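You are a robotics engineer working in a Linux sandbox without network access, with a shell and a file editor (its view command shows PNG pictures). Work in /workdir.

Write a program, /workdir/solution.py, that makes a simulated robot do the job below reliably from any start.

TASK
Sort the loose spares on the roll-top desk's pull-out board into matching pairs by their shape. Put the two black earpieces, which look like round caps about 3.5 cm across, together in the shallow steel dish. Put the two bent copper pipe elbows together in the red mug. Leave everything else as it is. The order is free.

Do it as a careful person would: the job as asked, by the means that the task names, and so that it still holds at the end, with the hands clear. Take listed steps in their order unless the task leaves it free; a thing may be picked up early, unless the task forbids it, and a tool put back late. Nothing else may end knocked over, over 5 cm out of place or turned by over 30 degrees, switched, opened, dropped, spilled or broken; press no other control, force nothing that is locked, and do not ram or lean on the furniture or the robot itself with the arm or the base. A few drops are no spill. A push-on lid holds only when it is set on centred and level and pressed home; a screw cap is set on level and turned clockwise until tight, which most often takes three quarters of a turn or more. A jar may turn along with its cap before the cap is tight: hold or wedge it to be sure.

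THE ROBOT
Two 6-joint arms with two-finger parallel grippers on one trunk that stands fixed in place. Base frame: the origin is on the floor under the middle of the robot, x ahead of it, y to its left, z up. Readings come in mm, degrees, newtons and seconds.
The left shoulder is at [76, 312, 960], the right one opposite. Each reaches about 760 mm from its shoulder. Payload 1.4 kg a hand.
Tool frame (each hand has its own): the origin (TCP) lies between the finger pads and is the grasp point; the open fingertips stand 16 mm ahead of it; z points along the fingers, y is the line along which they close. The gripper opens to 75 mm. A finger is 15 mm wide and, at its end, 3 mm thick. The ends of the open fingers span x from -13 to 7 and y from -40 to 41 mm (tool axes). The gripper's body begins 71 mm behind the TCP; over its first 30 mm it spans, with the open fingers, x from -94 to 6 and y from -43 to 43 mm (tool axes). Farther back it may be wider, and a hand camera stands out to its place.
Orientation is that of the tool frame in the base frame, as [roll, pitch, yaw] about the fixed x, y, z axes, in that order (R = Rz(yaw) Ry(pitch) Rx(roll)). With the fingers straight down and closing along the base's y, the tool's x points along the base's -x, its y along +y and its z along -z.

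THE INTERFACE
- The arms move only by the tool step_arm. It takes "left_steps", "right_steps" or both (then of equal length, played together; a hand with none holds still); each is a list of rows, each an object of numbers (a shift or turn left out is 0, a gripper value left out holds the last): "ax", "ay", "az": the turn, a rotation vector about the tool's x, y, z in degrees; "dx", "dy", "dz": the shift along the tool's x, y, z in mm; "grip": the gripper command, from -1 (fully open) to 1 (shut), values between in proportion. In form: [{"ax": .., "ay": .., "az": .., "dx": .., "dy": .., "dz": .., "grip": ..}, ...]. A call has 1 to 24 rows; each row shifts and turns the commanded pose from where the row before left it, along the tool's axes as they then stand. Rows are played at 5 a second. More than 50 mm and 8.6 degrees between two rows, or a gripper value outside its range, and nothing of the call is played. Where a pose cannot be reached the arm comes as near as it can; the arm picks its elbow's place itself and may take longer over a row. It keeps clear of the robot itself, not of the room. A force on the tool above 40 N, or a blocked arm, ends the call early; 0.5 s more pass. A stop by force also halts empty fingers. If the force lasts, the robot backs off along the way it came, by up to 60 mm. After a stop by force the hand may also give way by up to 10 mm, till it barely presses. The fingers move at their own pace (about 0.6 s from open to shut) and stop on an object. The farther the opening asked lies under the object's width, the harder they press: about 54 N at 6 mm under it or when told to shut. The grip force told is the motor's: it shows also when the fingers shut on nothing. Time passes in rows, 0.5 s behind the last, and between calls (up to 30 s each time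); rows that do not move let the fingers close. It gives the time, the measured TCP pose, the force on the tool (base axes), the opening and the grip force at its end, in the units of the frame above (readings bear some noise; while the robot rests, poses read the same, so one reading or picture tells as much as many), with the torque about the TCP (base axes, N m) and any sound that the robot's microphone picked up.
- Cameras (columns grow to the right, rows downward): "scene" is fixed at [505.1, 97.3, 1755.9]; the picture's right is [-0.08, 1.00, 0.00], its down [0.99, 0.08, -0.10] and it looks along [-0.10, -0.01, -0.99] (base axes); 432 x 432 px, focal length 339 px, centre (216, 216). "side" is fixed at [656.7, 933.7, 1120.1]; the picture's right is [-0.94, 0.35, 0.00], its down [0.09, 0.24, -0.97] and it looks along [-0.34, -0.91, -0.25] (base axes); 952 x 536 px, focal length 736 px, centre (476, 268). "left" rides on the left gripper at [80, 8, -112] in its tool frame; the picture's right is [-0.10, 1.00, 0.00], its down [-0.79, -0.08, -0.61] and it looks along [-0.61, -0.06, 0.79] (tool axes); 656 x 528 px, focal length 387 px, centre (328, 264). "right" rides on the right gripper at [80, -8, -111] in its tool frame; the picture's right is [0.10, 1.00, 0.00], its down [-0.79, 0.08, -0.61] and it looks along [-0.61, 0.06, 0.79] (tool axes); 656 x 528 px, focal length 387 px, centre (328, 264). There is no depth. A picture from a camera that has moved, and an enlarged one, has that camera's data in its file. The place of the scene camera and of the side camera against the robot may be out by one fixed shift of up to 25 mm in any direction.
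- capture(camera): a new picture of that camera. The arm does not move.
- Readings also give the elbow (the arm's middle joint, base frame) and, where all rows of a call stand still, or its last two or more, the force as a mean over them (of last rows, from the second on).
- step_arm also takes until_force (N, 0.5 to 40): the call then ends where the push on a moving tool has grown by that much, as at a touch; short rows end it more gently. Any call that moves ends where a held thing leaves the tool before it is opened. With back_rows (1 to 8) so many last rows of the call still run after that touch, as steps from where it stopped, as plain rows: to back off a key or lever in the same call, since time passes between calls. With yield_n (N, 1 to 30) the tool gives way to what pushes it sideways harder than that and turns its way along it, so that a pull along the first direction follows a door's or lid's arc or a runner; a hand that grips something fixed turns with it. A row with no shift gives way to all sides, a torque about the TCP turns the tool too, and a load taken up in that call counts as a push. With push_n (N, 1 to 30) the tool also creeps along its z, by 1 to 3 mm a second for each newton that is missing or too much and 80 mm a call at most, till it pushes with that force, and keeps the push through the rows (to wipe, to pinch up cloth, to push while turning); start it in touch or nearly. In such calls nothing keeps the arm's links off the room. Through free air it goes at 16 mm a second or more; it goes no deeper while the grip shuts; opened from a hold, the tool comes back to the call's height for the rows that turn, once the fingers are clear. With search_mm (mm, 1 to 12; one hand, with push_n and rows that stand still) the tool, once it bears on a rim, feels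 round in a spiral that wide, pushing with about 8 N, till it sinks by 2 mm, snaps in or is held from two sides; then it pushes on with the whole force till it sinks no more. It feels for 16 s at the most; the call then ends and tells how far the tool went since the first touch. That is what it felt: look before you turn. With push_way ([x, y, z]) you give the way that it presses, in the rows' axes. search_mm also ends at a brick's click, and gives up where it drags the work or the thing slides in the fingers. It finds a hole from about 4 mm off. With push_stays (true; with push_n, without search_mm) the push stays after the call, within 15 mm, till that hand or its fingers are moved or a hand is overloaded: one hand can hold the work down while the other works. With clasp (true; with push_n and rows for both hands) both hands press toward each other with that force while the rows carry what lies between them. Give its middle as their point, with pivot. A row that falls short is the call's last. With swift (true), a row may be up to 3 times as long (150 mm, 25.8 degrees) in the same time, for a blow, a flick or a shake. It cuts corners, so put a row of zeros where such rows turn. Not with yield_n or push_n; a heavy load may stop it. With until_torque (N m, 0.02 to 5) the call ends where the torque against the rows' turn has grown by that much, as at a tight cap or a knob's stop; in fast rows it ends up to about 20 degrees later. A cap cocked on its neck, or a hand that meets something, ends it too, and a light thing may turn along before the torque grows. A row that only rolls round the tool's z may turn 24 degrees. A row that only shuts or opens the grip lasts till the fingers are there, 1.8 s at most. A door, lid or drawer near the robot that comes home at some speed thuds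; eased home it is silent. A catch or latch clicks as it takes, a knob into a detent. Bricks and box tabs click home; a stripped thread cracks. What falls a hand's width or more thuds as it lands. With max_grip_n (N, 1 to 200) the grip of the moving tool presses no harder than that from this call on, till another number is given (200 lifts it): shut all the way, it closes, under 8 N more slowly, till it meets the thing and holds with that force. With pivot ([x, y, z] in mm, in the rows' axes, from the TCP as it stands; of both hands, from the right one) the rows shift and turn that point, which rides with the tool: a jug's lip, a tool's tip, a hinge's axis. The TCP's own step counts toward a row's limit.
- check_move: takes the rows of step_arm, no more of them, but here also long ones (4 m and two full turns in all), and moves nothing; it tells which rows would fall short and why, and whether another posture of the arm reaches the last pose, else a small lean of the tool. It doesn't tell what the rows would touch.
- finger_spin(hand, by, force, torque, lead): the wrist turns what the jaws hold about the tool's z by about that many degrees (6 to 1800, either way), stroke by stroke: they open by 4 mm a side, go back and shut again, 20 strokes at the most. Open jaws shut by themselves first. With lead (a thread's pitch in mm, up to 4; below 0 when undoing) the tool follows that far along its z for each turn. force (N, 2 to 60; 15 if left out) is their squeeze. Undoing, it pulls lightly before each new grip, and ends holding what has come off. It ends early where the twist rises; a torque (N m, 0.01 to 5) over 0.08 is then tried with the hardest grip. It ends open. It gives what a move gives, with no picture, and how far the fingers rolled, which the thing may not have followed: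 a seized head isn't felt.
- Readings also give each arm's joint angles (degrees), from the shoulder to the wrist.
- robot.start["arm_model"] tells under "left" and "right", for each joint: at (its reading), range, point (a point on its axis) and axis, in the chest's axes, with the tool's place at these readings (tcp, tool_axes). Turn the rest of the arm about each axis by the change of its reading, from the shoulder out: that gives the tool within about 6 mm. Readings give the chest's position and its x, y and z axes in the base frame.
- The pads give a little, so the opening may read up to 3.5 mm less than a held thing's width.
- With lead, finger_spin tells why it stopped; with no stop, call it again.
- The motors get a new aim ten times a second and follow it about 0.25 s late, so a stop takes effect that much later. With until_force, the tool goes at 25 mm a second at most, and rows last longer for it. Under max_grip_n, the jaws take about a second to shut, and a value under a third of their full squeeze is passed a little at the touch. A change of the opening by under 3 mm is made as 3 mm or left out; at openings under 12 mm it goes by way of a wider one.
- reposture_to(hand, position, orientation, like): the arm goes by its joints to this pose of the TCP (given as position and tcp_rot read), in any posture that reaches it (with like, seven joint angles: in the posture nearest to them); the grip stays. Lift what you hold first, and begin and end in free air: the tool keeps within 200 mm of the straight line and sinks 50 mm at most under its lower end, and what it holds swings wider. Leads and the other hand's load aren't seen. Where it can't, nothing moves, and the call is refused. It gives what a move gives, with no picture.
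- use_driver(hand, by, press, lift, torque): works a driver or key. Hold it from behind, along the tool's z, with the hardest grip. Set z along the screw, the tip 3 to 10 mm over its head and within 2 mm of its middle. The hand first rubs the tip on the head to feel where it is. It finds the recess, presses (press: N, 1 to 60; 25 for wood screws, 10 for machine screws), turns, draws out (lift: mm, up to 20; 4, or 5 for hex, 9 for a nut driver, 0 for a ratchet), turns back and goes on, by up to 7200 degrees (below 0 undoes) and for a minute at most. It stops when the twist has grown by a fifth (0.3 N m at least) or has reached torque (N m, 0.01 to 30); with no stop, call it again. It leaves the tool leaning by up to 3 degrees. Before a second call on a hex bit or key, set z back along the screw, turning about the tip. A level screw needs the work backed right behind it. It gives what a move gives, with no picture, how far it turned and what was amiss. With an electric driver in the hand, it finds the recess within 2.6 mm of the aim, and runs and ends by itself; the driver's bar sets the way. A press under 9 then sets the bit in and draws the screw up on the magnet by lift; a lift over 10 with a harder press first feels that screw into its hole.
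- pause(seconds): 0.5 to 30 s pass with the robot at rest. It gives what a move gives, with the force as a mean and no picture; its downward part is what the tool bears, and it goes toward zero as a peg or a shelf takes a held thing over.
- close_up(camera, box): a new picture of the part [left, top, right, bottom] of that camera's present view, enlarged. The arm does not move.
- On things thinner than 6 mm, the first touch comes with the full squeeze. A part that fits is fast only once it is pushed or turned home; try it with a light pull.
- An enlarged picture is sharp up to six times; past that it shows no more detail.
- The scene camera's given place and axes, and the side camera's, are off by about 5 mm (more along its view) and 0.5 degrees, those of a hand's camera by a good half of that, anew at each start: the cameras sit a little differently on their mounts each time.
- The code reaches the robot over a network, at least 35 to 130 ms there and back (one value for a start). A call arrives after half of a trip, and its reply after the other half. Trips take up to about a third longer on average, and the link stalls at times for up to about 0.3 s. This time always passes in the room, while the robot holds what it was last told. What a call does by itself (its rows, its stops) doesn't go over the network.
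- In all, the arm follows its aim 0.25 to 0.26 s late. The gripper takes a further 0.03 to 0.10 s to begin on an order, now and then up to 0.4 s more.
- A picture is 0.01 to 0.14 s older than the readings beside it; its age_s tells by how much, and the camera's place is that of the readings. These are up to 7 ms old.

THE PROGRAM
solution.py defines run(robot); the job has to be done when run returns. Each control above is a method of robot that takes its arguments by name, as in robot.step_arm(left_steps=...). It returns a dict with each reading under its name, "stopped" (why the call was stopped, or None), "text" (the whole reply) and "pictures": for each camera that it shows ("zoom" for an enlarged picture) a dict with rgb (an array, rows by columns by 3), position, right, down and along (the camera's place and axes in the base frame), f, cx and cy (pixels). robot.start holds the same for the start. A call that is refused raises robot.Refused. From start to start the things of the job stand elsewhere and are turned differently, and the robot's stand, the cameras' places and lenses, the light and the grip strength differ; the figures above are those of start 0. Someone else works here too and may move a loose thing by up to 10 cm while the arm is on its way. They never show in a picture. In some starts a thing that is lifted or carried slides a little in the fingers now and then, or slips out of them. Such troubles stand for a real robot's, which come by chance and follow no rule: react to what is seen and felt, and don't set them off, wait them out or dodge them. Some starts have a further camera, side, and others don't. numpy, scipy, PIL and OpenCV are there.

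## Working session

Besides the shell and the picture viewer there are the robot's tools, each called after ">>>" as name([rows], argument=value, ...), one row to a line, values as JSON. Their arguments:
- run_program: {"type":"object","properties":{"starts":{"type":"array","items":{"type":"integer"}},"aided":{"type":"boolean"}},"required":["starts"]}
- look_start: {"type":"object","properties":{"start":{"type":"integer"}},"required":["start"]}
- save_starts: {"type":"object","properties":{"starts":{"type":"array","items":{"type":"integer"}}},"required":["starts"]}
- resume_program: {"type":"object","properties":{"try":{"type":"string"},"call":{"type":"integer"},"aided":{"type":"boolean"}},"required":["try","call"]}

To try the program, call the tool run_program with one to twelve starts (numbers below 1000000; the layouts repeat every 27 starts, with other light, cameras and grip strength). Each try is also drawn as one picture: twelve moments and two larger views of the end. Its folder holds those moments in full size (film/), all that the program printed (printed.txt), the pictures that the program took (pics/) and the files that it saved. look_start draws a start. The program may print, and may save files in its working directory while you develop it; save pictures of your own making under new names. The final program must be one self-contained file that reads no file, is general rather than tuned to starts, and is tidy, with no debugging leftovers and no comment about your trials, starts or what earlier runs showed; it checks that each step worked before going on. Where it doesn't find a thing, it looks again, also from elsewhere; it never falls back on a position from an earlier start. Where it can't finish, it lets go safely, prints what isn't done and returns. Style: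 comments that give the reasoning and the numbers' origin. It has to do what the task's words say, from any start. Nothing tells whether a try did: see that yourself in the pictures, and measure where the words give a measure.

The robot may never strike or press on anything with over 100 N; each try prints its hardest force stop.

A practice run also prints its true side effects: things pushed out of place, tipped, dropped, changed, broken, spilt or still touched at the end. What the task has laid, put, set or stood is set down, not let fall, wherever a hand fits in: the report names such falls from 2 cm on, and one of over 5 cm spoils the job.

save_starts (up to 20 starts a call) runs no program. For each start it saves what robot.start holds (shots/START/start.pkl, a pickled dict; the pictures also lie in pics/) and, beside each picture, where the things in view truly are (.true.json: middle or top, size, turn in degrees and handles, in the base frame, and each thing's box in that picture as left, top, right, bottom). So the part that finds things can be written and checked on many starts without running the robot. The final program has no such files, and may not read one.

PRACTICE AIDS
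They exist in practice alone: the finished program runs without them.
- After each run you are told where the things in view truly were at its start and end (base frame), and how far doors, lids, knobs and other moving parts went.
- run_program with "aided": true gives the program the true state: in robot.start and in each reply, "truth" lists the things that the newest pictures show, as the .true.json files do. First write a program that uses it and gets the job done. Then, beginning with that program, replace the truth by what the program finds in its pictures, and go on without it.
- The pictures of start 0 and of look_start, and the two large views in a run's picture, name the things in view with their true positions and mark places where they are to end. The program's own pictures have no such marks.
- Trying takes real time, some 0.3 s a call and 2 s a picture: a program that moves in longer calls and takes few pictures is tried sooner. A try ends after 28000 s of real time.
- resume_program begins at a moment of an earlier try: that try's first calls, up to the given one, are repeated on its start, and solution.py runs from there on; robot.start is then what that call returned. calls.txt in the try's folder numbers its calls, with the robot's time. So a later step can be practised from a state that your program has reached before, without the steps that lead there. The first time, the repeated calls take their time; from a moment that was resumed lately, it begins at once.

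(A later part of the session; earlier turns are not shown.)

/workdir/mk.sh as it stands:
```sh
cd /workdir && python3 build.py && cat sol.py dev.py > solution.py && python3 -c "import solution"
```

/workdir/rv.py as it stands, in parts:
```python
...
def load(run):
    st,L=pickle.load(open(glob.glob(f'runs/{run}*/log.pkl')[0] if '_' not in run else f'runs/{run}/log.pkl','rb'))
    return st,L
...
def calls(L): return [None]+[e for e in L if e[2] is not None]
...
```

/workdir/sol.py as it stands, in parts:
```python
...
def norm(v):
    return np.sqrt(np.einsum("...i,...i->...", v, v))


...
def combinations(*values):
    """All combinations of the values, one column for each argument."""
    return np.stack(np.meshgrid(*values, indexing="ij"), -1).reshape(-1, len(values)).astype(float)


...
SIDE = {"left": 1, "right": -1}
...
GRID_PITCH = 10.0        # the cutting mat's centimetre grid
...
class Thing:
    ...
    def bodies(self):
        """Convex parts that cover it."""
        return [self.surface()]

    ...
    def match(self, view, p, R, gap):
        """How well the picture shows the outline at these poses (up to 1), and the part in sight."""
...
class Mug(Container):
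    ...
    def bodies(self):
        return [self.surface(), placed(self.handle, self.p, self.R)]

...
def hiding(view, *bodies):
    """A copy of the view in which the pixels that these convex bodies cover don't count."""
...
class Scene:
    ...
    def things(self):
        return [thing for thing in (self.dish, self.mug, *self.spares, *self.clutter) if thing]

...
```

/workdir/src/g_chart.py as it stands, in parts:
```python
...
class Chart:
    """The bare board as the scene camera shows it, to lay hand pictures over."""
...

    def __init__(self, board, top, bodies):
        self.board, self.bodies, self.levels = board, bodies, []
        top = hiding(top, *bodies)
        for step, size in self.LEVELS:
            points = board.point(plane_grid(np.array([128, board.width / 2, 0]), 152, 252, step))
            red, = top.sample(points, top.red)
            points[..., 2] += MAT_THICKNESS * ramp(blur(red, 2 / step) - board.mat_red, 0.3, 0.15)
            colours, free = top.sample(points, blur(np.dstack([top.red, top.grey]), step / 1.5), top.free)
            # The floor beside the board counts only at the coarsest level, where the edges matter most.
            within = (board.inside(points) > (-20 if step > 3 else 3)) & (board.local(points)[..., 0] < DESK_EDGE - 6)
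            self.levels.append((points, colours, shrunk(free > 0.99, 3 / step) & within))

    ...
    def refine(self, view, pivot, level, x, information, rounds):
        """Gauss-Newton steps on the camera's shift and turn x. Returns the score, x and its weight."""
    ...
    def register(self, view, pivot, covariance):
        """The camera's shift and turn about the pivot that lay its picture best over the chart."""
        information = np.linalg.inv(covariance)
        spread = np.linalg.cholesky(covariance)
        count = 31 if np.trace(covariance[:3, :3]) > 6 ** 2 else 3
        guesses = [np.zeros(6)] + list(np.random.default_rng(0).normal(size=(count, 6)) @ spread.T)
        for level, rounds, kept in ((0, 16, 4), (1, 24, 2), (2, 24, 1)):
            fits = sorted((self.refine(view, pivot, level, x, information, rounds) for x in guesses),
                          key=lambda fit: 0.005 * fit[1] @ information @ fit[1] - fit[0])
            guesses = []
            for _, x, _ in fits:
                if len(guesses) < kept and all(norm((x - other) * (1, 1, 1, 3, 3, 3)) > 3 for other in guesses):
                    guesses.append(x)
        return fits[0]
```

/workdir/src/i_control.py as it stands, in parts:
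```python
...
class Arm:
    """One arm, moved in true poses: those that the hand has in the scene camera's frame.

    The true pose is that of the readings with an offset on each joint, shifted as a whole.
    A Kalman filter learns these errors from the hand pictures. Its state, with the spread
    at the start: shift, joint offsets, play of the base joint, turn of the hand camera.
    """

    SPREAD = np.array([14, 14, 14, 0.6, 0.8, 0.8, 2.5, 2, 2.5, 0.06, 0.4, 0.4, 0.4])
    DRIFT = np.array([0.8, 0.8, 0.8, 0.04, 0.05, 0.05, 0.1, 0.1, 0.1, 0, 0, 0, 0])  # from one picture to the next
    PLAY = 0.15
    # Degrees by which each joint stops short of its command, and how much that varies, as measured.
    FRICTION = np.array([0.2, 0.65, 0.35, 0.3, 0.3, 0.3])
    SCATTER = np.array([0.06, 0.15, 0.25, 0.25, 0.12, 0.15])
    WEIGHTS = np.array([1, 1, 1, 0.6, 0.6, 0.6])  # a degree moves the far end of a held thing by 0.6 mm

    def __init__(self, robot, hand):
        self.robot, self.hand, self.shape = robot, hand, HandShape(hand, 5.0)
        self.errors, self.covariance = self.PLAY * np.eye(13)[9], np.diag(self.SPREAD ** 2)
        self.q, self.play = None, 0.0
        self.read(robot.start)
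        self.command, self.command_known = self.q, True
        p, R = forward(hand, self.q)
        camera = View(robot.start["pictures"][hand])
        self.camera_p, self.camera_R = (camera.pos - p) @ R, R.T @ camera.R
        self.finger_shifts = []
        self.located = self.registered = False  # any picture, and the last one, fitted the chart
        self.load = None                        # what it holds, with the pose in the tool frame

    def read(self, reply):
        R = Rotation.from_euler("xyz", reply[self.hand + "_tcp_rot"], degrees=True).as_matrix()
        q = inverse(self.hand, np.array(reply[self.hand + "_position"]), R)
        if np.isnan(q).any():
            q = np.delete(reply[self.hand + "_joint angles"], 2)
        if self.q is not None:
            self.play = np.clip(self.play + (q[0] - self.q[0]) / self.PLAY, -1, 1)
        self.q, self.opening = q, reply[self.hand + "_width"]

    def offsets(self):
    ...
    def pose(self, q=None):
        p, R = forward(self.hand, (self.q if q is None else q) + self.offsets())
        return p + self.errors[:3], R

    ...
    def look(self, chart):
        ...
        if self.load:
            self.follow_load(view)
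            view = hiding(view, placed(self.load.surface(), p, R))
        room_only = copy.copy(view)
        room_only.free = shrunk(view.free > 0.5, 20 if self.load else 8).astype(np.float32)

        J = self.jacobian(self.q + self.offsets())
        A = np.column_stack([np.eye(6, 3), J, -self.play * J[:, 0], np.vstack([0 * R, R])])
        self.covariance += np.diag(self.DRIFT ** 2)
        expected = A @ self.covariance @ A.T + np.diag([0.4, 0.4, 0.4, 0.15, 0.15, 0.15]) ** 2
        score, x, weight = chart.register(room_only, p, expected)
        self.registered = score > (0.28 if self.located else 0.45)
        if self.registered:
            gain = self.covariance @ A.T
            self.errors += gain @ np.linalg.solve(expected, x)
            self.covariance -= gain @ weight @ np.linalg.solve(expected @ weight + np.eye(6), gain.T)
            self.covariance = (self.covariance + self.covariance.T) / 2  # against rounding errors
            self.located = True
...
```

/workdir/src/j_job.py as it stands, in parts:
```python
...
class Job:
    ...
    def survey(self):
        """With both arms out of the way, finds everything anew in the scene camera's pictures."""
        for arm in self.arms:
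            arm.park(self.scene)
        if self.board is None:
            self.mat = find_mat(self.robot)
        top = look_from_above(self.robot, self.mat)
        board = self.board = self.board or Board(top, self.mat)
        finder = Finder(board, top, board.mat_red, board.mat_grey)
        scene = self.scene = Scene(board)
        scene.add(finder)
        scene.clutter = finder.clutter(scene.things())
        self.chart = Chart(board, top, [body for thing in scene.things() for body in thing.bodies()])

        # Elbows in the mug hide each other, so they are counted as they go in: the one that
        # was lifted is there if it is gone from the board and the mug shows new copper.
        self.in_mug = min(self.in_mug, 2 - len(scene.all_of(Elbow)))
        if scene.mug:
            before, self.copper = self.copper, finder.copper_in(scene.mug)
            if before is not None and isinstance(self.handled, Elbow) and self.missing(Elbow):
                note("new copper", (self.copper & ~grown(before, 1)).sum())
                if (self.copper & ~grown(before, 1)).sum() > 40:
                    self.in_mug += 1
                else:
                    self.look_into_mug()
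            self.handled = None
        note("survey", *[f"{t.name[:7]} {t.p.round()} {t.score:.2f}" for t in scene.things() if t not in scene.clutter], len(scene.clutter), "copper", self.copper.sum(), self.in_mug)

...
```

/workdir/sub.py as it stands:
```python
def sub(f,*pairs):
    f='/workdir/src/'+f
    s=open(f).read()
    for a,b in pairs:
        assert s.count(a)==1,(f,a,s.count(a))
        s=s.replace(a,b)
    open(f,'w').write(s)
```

```bash
cd /workdir && time python3 rp.py old '013_*' '012_*' | head -5 && python3 - <<'EOF'
from sub import sub
sub('g_chart.py',
("""    def __init__(self, board, top, bodies):
        self.board, self.bodies, self.levels = board, bodies, []
        top = hiding(top, *bodies)
""","""    def __init__(self, board, top, things):
        self.board, self.levels = board, []
        self.landmarks = [thing for thing in things if not isinstance(thing, Clutter)]
        self.bodies = [body for thing in things for body in thing.bodies()]
        top = hiding(top, *self.bodies)
"""),
("""        information = np.linalg.inv(covariance)
        spread = np.linalg.cholesky(covariance)
        count = 31 if np.trace(covariance[:3, :3]) > 6 ** 2 else 3
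        guesses = [np.zeros(6)] + list(np.random.default_rng(0).normal(size=(count, 6)) @ spread.T)
        for level, rounds, kept in ((0, 16, 4), (1, 24, 2), (2, 24, 1)):
            fits = sorted((self.refine(view, pivot, level, x, information, rounds) for x in guesses),
                          key=lambda fit: 0.005 * fit[1] @ information @ fit[1] - fit[0])
            guesses = []
            for _, x, _ in fits:
                if len(guesses) < kept and all(norm((x - other) * (1, 1, 1, 3, 3, 3)) > 3 for other in guesses):
                    guesses.append(x)
        return fits[0]
""","""        information, doubt = np.linalg.inv(covariance), np.sqrt(np.trace(covariance[:3, :3]))

        def merit(fit):
            score, x, _ = fit
            moved = view.moved(pivot, x)
            outlines = [thing.match(moved, thing.p[None], thing.R[None], 2.5) for thing in self.landmarks]
            return score + 0.15 * sum(match[0] * seen[0] for match, seen in outlines) - 0.005 * x @ information @ x

        draws = np.random.default_rng(0).normal(size=(31 if doubt > 8 else 3, 6))
        guesses = [np.zeros(6), *draws @ np.linalg.cholesky(covariance).T]
        for level, rounds, kept in ((0, 16, 4), (1, 24, 2), (2, 24, 1)):
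            fits = sorted((self.refine(view, pivot, level, x, information, rounds) for x in guesses), key=merit, reverse=True)
            guesses = []
            for _, x, _ in fits:
                if len(guesses) < kept and all(norm((x - other) * (1, 1, 1, 3, 3, 3)) > 3 for other in guesses):
                    guesses.append(x)
        if doubt > 3 and fits[0][0] > 0:
            # The mat's grid fits nearly as well one line further on; the things' outlines tell which is right.
            hops = GRID_PITCH * combinations((0, -1, 1), (0, -1, 1))[1:] @ np.pad(self.board.R[:, :2].T, ((0, 0), (0, 3)))
            fits += [self.refine(view, pivot, 2, guesses[0] + hop, information, 12) for hop in hops]
        return max(fits, key=merit)
"""))
sub('i_control.py',
("""    DRIFT = np.array([0.8, 0.8, 0.8, 0.04, 0.05, 0.05, 0.1, 0.1, 0.1, 0, 0, 0, 0])  # from one picture to the next
""","""    DRIFT = np.array([0.8, 0.8, 0.8, 0.04, 0.05, 0.05, 0.1, 0.1, 0.1, 0, 0, 0, 0])  # from one picture to the next
"""),
("""        self.finger_shifts = []
""","""        self.finger_shifts, self.pictured_at = [], p
"""),
("""        self.covariance += np.diag(self.DRIFT ** 2)
""","""        # The errors change with the posture, by up to 8 mm over a long move.
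        wandered, self.pictured_at = min(norm(p - self.pictured_at) / 50, 2.5), p
        self.covariance += np.diag(self.DRIFT ** 2 + wandered ** 2 * (np.arange(13) < 3))
"""))
sub('j_job.py',("Chart(board, top, [body for thing in scene.things() for body in thing.bodies()])","Chart(board, top, scene.things())"))
EOF
sh mk.sh; time python3 rp.py new 013_start15
```

```text
n 647 reg 563 things 1108 off [ 0.98  2.91  5.35  7.91 10.82] cpu [0.25 0.55 4.28]
n 27 reg 20 things 53 off [1.45 3.65 7.42 9.67 9.68] cpu [0.36 2.51 6.33]
start15:12   0.69 [ 9.54 18.96 21.44] sd 16.8 vs log [0. 0. 0.] [0.47 0.85 1.75]
start15:15   0.64 [-5.73 -1.99 -2.26] sd 2.4 vs log [-0.59  0.07 -0.07] [0.32 0.28]
start15:19   0.61 [ 5.61 -0.35  1.01] sd 3.1 vs log [0.2  0.03 0.11] [1.02 2.48 1.63]
start15:22   0.59 [-0.19  0.14  0.02] sd 1.3 vs log [-0.01 -0.    0.03] [1.45 1.3 ]
start15:27 L 0.60 [-0.06  0.26 -1.51] sd 1.2 vs log [ 0.05  0.01 -0.05] [2.51 1.93]
start15:30 L -1.00 [0. 0. 0.] sd 3.5 vs log [ 1.61  0.32 -0.24] [5.23]
start15:32 L -1.00 [0. 0. 0.] sd 3.7 vs log [ 1.62  0.33 -0.23] [5.65]
start15:46   0.70 [-0.18  0.63 22.81] sd 16.5 vs log [-0.01  0.   -0.  ] [0.3  0.45 0.46 1.35]
start15:48   0.65 [ 0.55 -0.83 -1.35] sd 2.4 vs log [ 0.06 -0.1  -0.13] [0.32 0.86 1.1  0.72]
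start15:51   0.57 [1.28 0.37 2.96] sd 3.0 vs log [ 0.1  -0.04  0.28] [1.32]
start15:62   0.61 [-1.22  0.47  0.2 ] sd 1.4 vs log [-0.07  0.    0.08] [0.78 1.27 1.73]
start15:64   0.54 [-0.23 -0.09 -0.44] sd 1.3 vs log [-0.05 -0.01  0.02] [0.54 0.83]
start15:74 L 0.51 [-0.32  0.36 -0.47] sd 1.2 vs log [-0.02  0.07 -0.01] [2.59 1.37 0.44]
start15:76 L -1.00 [0. 0. 0.] sd 3.1 vs log [ 0.13 -0.17  0.83] [1.82]
start15:78 L -1.00 [ 4.2   3.34 -2.06] sd 3.2 vs log [ 0.11 -0.18  0.83] [0.73]
start15:93   0.59 [-12.11   2.22  -5.92] sd 4.1 vs log [-9.41  8.44 -1.18] [1.01 1.81 1.66]
start15:104   0.13 [-1.69 -0.17  0.51] sd 1.2 vs log [-6.03  2.94 -4.21] [2.66 9.68 9.66]
start15:106   0.52 [2.11 0.04 5.33] sd 1.6 vs log [-0.84  0.73  0.09] [2.54 2.08]
start15:111 L 0.50 [-2.73  0.74 -1.8 ] sd 1.3 vs log [-0.39  0.19  0.03] [2.86 0.44]
start15:113 L 0.40 [ 9.48 -2.55  2.87] sd 2.7 vs log [ 8.84 -2.18  2.48] [3.54]
start15:115 L 0.34 [ 0.57  0.34 -1.44] sd 1.3 vs log [ 9.43 -2.    1.13] [0.68 2.8 ]
start15:135   0.53 [ 0.01 -1.53  2.86] sd 3.0 vs log [9.38 0.29 0.39] [0.95]
start15:146   0.54 [ 0.5  -0.49 -0.13] sd 1.4 vs log [9.52 0.37 0.  ] [1.88]
start15:148   0.49 [-0.   -0.55 -0.06] sd 1.4 vs log [ 9.8  -0.07  0.02] [2.19]
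start15:158 L 0.53 [-0.51 -0.02 -1.47] sd 1.3 vs log [ 5.09 -3.44 -3.61] []
start15:160 L 0.14 [ 0.33  0.6  -0.17] sd 2.8 vs log [ 6.69 -2.99 -3.76] [2.29 3.68]
start15:162 L -1.00 [-0.5  -0.03  0.69] sd 3.0 vs log [ 6.74 -3.   -3.75] [2.44 5.2 ]
real	5m28.658s
user	10m22.262s
sys	0m16.373s

real	0m49.947s
user	0m49.703s
sys	0m1.587s
```

```bash
cd /workdir && sed -n '/^\[8[0-9]\]/,/^\[119\]/p' runs/013_start15/notes.txt | head -50; sed -n '90,116p' runs/013_start15/calls.txt | cut -c1-150; python3 - <<'EOF'
from ft import *
st,L=load('013_start15');C=calls(L)
for n in range(88,116):
    e=C[n]
    if e[0]=='step_arm':
        h='left' if 'left_steps' in e[1] else 'right'
        print(n,h,len(e[1][h+'_steps']),np.array(e[2][h+'_position']),np.array(e[2][h+'_joint angles']),e[2][h+'_force'])
    else: print(n,e[0])
EOF
```

```text
90 173.0 s close_up
91 181.9 s step_arm
92 187.1 s step_arm
93 187.1 s capture
94 192.8 s step_arm
95 192.9 s capture
96 193.0 s close_up
97 193.1 s close_up
98 193.2 s close_up
99 193.2 s close_up
100 193.3 s close_up
101 193.4 s close_up
102 202.0 s step_arm
103 207.1 s step_arm
104 207.2 s capture
105 209.6 s step_arm
106 209.6 s capture
107 212.1 s step_arm
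108 214.7 s step_arm
109 217.0 s step_arm
110 218.0 s step_arm
111 218.1 s capture
112 223.7 s step_arm
113 223.8 s capture
114 225.8 s step_arm
115 225.9 s capture
116 228.7 s step_arm
88 close_up
89 close_up
90 close_up
91 left 1 [ 228.7  331.1 1022.2] [ -8.2 -12.3   0.  105.7  85.8  90.2  -7.8] [-1.1, -0.4, -1.7]
92 left 20 [632.1 137.6 815.2] [ 12.6  66.4   0.   42.3  45.5  66.6 -52.7] [-14.6, 2.7, -0.4]
93 capture
94 left 21 [ 228.2  330.  1020.6] [ -8.1 -11.9   0.  105.9  85.9  90.   -8. ] [2.0, -0.3, 1.0]
95 capture
96 close_up
97 close_up
98 close_up
99 close_up
100 close_up
101 close_up
102 left 1 [ 228.   330.  1020.4] [ -8.1 -11.9   0.  106.   85.9  90.   -8. ] [2.2, 0.0, 0.6]
103 left 21 [630.  141.2 815.3] [ 12.1  65.6   0.   44.   44.9  65.9 -52.7] [-8.9, 1.4, -1.0]
104 capture
105 left 7 [640.7 126.4 798.8] [ 13.2  70.1   0.   39.4  43.2  66.  -51.6] [-11.6, 2.3, -1.1]
106 capture
107 left 7 [644.  123.2 771.6] [ 13.5  74.7   0.   36.3  42.1  66.3 -51.3] [-12.4, 2.9, 1.9]
108 left 2 [645.9 122.3 775.3] [ 13.5  75.3   0.   34.3  43.3  66.2 -51.1] [-14.1, 3.5, 1.3]
109 left 9 [639.8 130.7 819.7] [ 12.9  69.5   0.   35.7  48.1  66.1 -51.9] [4.5, -1.3, 0.2]
110 left 2 [639.9 130.7 819.8] [ 12.9  69.5   0.   35.7  48.1  66.1 -51.9] [4.9, -1.4, -1.0]
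111 capture
112 left 12 [557.6  37.5 824.2] [ 27.2  55.6   0.   60.3  36.   81.8 -23.6] [5.7, -1.8, 1.3]
113 capture
114 left 5 [546.4  35.7 812.3] [ 27.9  54.7   0.   64.6  33.3  82.  -23.1] [11.2, -4.3, -2.2]
115 capture
```

```bash
cd /workdir && awk -F'[][]' '$2>=88 && $2<=165' runs/013_start15/notes.txt | cut -c1-220; python3 rv.py 013_start15 93 104 106 111 113 135
```

```text
[90] new copper 554
[90] survey steel d [531.  39. 806.] 0.97 red mug [ 500. -107.  857.] 0.96 earpiec [641. 135. 776.] 0.87 earpiec [652. 177. 776.] 0.87 4 copper 1326 2
[90] grasp earpiece left 0.55 6.99 [  0.2  -0.1  -2.3   2.4 -28.6  -0.1   8.9   0.5  22. ]
[93]   reg 0.41 [-1.2 -6.7 -5.2  0.5  0.7 -0.1] sd [1.9 2.  1.9 0.3 0.3 0.3]
[93] check steel dish 0.78 [ 4.5 -3.   1.2] 0.00
[93] check earpiece 0.45 [ 3.8 -1.3  1.3] -2.80
[93] OVER the earpiece is not where it was
[101] survey steel d [531.  39. 806.] 0.97 red mug [ 500. -107.  857.] 0.96 earpiec [653. 177. 776.] 0.87 earpiec [641. 134. 776.] 0.86 4 copper 1331 2
[101] grasp earpiece left 0.52 7.13 [  0.3  -0.4  -3.    1.9 -29.2  -1.3   6.7   0.3  21.5]
[104]   reg 0.58 [-3.9  6.1  3.3 -0.4 -0.1  0. ] sd [1.1 1.2 1.3 0.3 0.3 0.2]
[104] check steel dish 0.93 [0.3 2.9 0. ] 0.00
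[104] check earpiece 0.81 [-1.  -0.3  1. ] 0.80
[105] mid 2.29
[106]   reg 0.53 [-3.6  2.7  0.8 -0.3  0.1 -0.1] sd [1.1 1.1 1.2 0.2 0.3 0.2]
[106] check earpiece 0.89 [0.3 1.2 0.5] -0.80
[107] miss 0.80 [-0.5 -0.2 -1. ]
[108] width 34.40 35
[111] load 34.40 0.18 0.96 [-3.9  0.  -2.8] -8.25
[111]   reg 0.50 [-3.4  1.2 -1.8  0.   0.2 -0. ] sd [1.1 1.3 1.2 0.2 0.3 0.2]
[111] release 0.00 [38.4 -0.2 -0.  24.9 12.7  0.5]
[113] load 34.40 0.97 0.99 [-1.2  0.  -0.4] 0.00
[113]   reg 0.27 [ 0.3 -2.3  1.6 -0.2 -0.3 -0. ] sd [1.2 1.3 1.2 0.3 0.3 0.2]
[113] check steel dish 0.74 [-6.3 -0.9 -4.2] 0.00
[114] mid 1.33
[115] load 34.40 0.98 1.00 [-0.4  0.  -0.4] 0.00
[115]   reg 0.22 [-0.2 -2.1  0.8 -0.1 -0.1  0. ] sd [1.6 1.6 1.5 0.3 0.3 0.3]
[115] check steel dish 0.77 [-5.1 -0.3 -3.5] 0.00
[121] miss 4.49 [ 1.7 -1.7  3.7]
[132] survey steel d [531.  39. 806.] 0.97 red mug [ 500. -108.  857.] 0.96 earpiec [566.  44. 790.] 0.98 earpiec [653. 177. 776.] 0.87 4 copper 1334 2
[132] grasp earpiece left 3.42 6.61 [  0.   -0.7  16.7   0.2 -51.9  -3.7   8.2   0.2  17.7]
[135]   reg 0.47 [-0.7 -3.   3.8 -0.1 -0.3 -0.1] sd [2.1 1.8 2.  0.3 0.3 0.3]
[135] check earpiece 0.38 [-6.3 -3.4 -2. ] 1.60
[135] OVER the earpiece is not where it was
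[143] survey steel d [531.  39. 806.] 0.97 red mug [ 500. -108.  857.] 0.96 earpiec [566.  44. 790.] 0.96 earpiec [652. 177. 776.] 0.88 4 copper 1333 2
[143] grasp earpiece left 4.45 6.26 [  0.   -0.1  13.2   4.  -51.7  -1.7   8.9   0.7  12.6]
[146]   reg 0.37 [ 0.1 -0.7  0.3  0.2 -0.1  0.1] sd [1.3 1.3 1.3 0.2 0.3 0.3]
[146] check earpiece 0.39 [-2.3 -0.2 -1. ] -2.40
[147] mid 1.89
[148]   reg 0.21 [-0.9 -0.1  1.5  0.1 -0.1 -0. ] sd [1.3 1.4 1.3 0.2 0.3 0.3]
[148] check earpiece 0.30 [-3.8 -0.8 -0.7] 0.00
[154] miss 7.20 [-6.8  1.1  0.4]
[155] width 32.60 35
[158] load 32.60 0.99 1.00 [ 0.4 -0.   0.3] -1.50
[158]   reg 0.36 [ 4.2  3.   2.3 -0.1 -0.3 -0.1] sd [1.6 1.7 1.6 0.3 0.3 0.3]
[158] release 0.00 [  8.8  -0.1  -0.2 -11.3 -25.6   0.2]
[160] load 32.60 0.97 1.00 [ 0.4 -0.   0.3] -2.25
[160]   reg 0.00 [-0.3 -0.1  0.7 -0.   0.   0. ] sd [1.4 1.6 1.3 0.2 0.3 0.3]
[160] check steel dish 0.84 [-6.3 -1.4  2.2] 0.00
[161] mid 2.23
[162] load 32.60 0.98 1.00 [ 0.8 -0.  -0.1] -2.25
[162]   reg 0.00 [-0.3 -0.2  0.8  0.   0.   0. ] sd [1.7 1.8 1.6 0.3 0.3 0.3]
[162] check steel dish 0.80 [-6.6 -1.   2.9] 0.00
[163] miss 1.32 [-1.2 -0.2  0.4]
```

View /workdir/v/a.png

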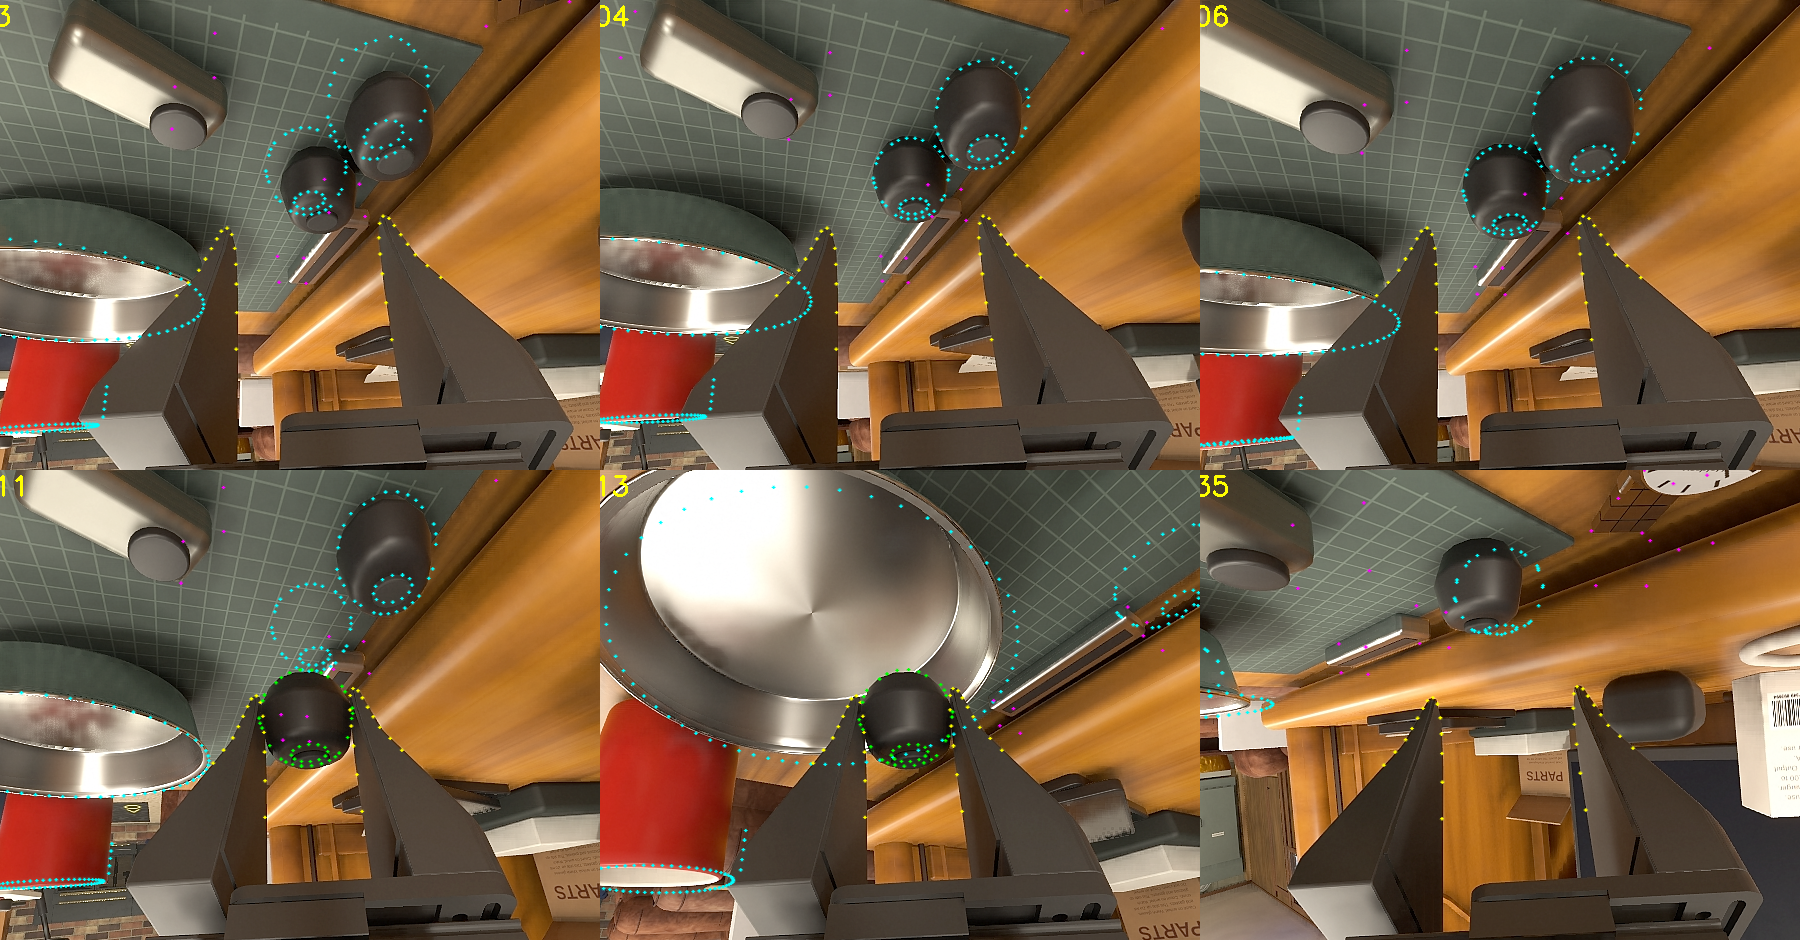

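```bash
cd /workdir && python3 - <<'EOF'
from ft import *
from scipy.spatial.transform import Rotation
R_=[]
for run in [r[5:] for r in sorted(glob.glob('runs/013_*'))]:
    st,L=load(run);C=calls(L)
    cam={}
    for h in SIDE:
        R=Rotation.from_euler('xyz',st[h+'_tcp_rot'],degrees=True).as_matrix();cam[h]=(np.array(st['pictures'][h]['position'])-st[h+'_position'])@R
    for n in range(2,min(len(C),170)):
        e=C[n]
        if e[0]=='capture' and e[1]['camera'] in SIDE and C[n-1][0]=='step_arm':
            h=e[1]['camera'];pr=C[n-1][2];R=Rotation.from_euler('xyz',pr[h+'_tcp_rot'],degrees=True).as_matrix()
            d=np.array(e[2]['pictures'][h]['position'])-(pr[h+'_position']+R@cam[h])
            R_.append((norm(d),run,n,d,e[2]['pictures'][h].get('age_s')))
print(list(e[2].keys()), list(C[12][2].keys()), list(list(C[12][2]['pictures'].values())[0].keys()))
print(np.percentile([r[0] for r in R_],[50,90,97,100]))
for r in sorted(R_,key=lambda r:-r[0])[:8]: print(r)
print([r for r in R_ if r[1]=='013_start15' and r[2] in(93,104,113,135)])
EOF
```

```text
['stopped', 'text', 't', 'left_position', 'left_tcp_rot', 'left_force', 'left_torque', 'left_width', 'left_finger_force', 'left_joint angles', 'left_elbow', 'right_position', 'right_tcp_rot', 'right_force', 'right_torque', 'right_width', 'right_finger_force', 'right_joint angles', 'right_elbow', "left joints allow a turn about the tool's z of", 'chest position', 'chest axes', 'truth', 'pictures'] ['stopped', 'text', 'taken', 'truth', 'pictures'] ['position', 'right', 'down', 'along', 'f', 'cx', 'cy', 'age_s', 'rgb']
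[0.76 1.31 1.62 3.07]
(np.float64(3.065857205891078), '013_start13', 111, array([-0.35, -0.33, -3.03]), 0.025)
(np.float64(2.7954358993539206), '013_start13', 67, array([-2.18,  0.22, -1.73]), 0.021)
(np.float64(2.354744692884936), '013_start23', 153, array([-0.22, -0.52, -2.29]), 0.111)
(np.float64(2.0096907902888814), '013_start18', 27, array([-1.39, -1.34,  0.56]), 0.042)
(np.float64(1.9849291355472958), '013_start12', 89, array([-0.9 , -1.75,  0.26]), 0.019)
(np.float64(1.8335940733108576), '013_start17', 15, array([-1.47,  0.89, -0.65]), 0.041)
(np.float64(1.7399641061441489), '013_start12', 14, array([-1.58, -0.7 , -0.24]), 0.034)
(np.float64(1.7040148115870413), '013_start18', 14, array([-1.46,  0.76, -0.45]), 0.041)
[(np.float64(0.8269868159560632), '013_start15', 93, array([-0.47, -0.58,  0.36]), 0.034), (np.float64(1.0425205301377336), '013_start15', 104, array([-0.19, -0.78,  0.66]), 0.023), (np.float64(0.5975698780441103), '013_start15', 113, array([-0.44, -0.37,  0.16]), 0.029), (np.float64(0.7915717411132813), '013_start15', 135, array([-0.1 , -0.28,  0.73]), 0.038)]
```

```bash
cd /workdir && python3 - <<'EOF'
from sub import sub
sub('g_chart.py',
("        if doubt > 3 and fits[0][0] > 0:\n","        if fits[0][0] > 0:\n"),
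("""        information, doubt = np.linalg.inv(covariance), np.sqrt(np.trace(covariance[:3, :3]))
""","""        information = np.linalg.inv(covariance)
"""),
("size=(31 if doubt > 8 else 3, 6))","size=(31 if np.trace(covariance[:3, :3]) > 7 ** 2 else 5, 6))"))
sub('i_control.py',
("""        self.finger_shifts, self.pictured_at = [], p
""","""        self.finger_shifts = []
"""),
("""        self.q, self.play = None, 0.0
""","""        self.q, self.play, self.travelled = None, 0.0, 0.0
"""),
("""            self.play = np.clip(self.play + (q[0] - self.q[0]) / self.PLAY, -1, 1)
""","""            self.play = np.clip(self.play + (q[0] - self.q[0]) / self.PLAY, -1, 1)
            self.travelled += norm(self.pose(q)[0] - self.pose()[0])
"""),
("""        # The errors change with the posture, by up to 8 mm over a long move.
        wandered, self.pictured_at = min(norm(p - self.pictured_at) / 50, 2.5), p
        self.covariance += np.diag(self.DRIFT ** 2 + wandered ** 2 * (np.arange(13) < 3))
""","""        # Over a long move the errors change by about 3 mm, and now and then by 10.
        self.covariance += np.diag(self.DRIFT ** 2 + min(self.travelled / 40, 3) ** 2 * (np.arange(13) < 3))
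        self.travelled = 0.0
"""))
EOF
sh mk.sh; time python3 rp.py new 013_start15; nohup python3 rp.py new '013_*' '012_*' > /tmp/rp_new.txt 2>&1 &
```

```text
n 27 reg 21 things 53 off [1.45 3.37 4.99 6.14 6.92] cpu [1.8  2.79 6.45]
start15:12   0.69 [ 9.56 18.99 21.43] sd 16.9 vs log [ 0.02  0.03 -0.  ] [0.48 0.85 1.77]
start15:15   0.64 [-5.89 -1.96 -2.3 ] sd 3.0 vs log [-0.77  0.11 -0.1 ] [0.3  0.27]
start15:19   0.61 [ 6.15 -0.41  1.07] sd 3.5 vs log [0.22 0.03 0.11] [1.05 2.48 1.7 ]
start15:22   0.59 [-0.15  0.21 -0.  ] sd 1.4 vs log [-0.    0.    0.04] [1.45 1.32]
start15:27 L 0.60 [-0.11  0.2  -1.52] sd 1.8 vs log [ 0.05  0.03 -0.19] [2.52 1.87]
start15:30 L -1.00 [ 0.04  0.43 -0.87] sd 3.9 vs log [ 1.76  0.4  -0.36] [6.92]
start15:32 L -1.00 [0. 0. 0.] sd 4.0 vs log [ 1.77  0.42 -0.35] [5.42]
start15:46   0.70 [-0.17  0.63 22.81] sd 16.6 vs log [-0.  0. -0.] [0.32 0.3  0.46 1.35]
start15:48   0.65 [ 0.54 -0.84 -1.36] sd 2.9 vs log [ 0.06 -0.12 -0.15] [0.32 0.86 0.68 0.72]
start15:51   0.57 [1.22 0.33 2.99] sd 3.5 vs log [ 0.1  -0.04  0.31] [1.32]
start15:62   0.61 [-1.28  0.49  0.19] sd 3.2 vs log [-0.2   0.03  0.11] [0.95 1.34 1.73]
start15:64   0.54 [-0.19 -0.3  -0.43] sd 1.3 vs log [-0.13 -0.17  0.06] [0.49 0.83]
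start15:74 L 0.51 [-0.21  0.51 -0.6 ] sd 2.1 vs log [-0.11  0.32 -0.12] [3.56 1.16 0.7 ]
start15:76 L -1.00 [0. 0. 0.] sd 3.5 vs log [ 0.23 -0.09  0.71] [1.82]
start15:78 L -1.00 [ 4.76  3.72 -2.41] sd 3.7 vs log [ 0.22 -0.09  0.71] [0.73]
start15:93   0.59 [-12.36   2.26  -5.82] sd 4.7 vs log [-9.46  8.42 -1.2 ] [0.97 2.14 1.66]
start15:104   0.59 [ 5.26 -1.27  5.34] sd 3.2 vs log [-0.91  1.68  1.04] [2.39 2.54 2.77]
start15:106   0.53 [-2.92  1.42  0.13] sd 1.3 vs log [-0.34  0.7   0.44] [3.38 1.69]
start15:111 L 0.50 [-3.47  0.81 -2.17] sd 2.3 vs log [-0.59  0.24 -0.08] [2.73 0.3 ]
start15:113 L 0.40 [10.04 -2.46  2.58] sd 3.2 vs log [ 9.1  -2.2   2.39] [3.32]
start15:115 L 0.35 [ 0.52  0.3  -1.4 ] sd 1.3 vs log [ 9.5  -1.96  1.12] [0.68 2.85]
start15:135   0.53 [ 0.63 -1.59  2.33] sd 3.4 vs log [9.39 0.3  0.41] [0.95]
start15:146   0.54 [ 0.62 -0.86 -0.33] sd 3.3 vs log [ 9.74 -0.06 -0.2 ] [1.6]
start15:148   0.49 [ 0.02 -0.39  0.11] sd 1.5 vs log [ 9.86 -0.33 -0.07] [1.69]
start15:158 L 0.53 [-0.58 -0.13 -1.61] sd 2.5 vs log [ 5.18 -3.81 -3.88] []
start15:160 L 0.13 [-0.04  0.85 -0.31] sd 3.3 vs log [ 6.88 -3.3  -3.82] [2.15 3.65]
start15:162 L -1.00 [-0.34  0.15  0.97] sd 3.5 vs log [ 6.95 -3.31 -3.82] [2.57 4.66]
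real	1m6.442s
user	1m6.019s
sys	0m1.909s
```

```bash
sleep 575; cat /tmp/rp_new.txt
```

```text
(no output)
```

```bash
for i in $(seq 57); do [ -s /tmp/rp_new.txt ] && grep -q '^n ' /tmp/rp_new.txt && break; sleep 10; done; cat /tmp/rp_new.txt
```

```text
n 647 reg 567 things 1101 off [0.97 2.68 4.24 5.64 8.83] cpu [1.52 3.53 6.85]
start15:93   0.59 [-12.36   2.26  -5.82] sd 4.7 vs log [-9.46  8.42 -1.2 ] [0.97 2.14 1.66]
start15:113 L 0.40 [10.04 -2.46  2.58] sd 3.2 vs log [ 9.1  -2.2   2.39] [3.32]
start15:115 L 0.35 [ 0.52  0.3  -1.4 ] sd 1.3 vs log [ 9.5  -1.96  1.12] [0.68 2.85]
start15:135   0.53 [ 0.63 -1.59  2.33] sd 3.4 vs log [9.39 0.3  0.41] [0.95]
start15:146   0.54 [ 0.62 -0.86 -0.33] sd 3.3 vs log [ 9.74 -0.06 -0.2 ] [1.6]
start15:148   0.49 [ 0.02 -0.39  0.11] sd 1.5 vs log [ 9.86 -0.33 -0.07] [1.69]
start15:158 L 0.53 [-0.58 -0.13 -1.61] sd 2.5 vs log [ 5.18 -3.81 -3.88] []
start15:160 L 0.13 [-0.04  0.85 -0.31] sd 3.3 vs log [ 6.88 -3.3  -3.82] [2.15 3.65]
start15:162 L -1.00 [-0.34  0.15  0.97] sd 3.5 vs log [ 6.95 -3.31 -3.82] [2.57 4.66]
start16:60 L 0.56 [10.48  1.23  0.79] sd 3.4 vs log [9.1  0.34 0.09] [2.4 1.2]
start16:63 L 0.52 [-0.   -0.09  0.27] sd 1.4 vs log [8.83 1.26 0.42] [2.91 1.28]
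start26:27 L 0.29 [ 0.28  4.25 -2.55] sd 4.0 vs log [-0.63  4.21 -2.75] [1.5  0.77]
```

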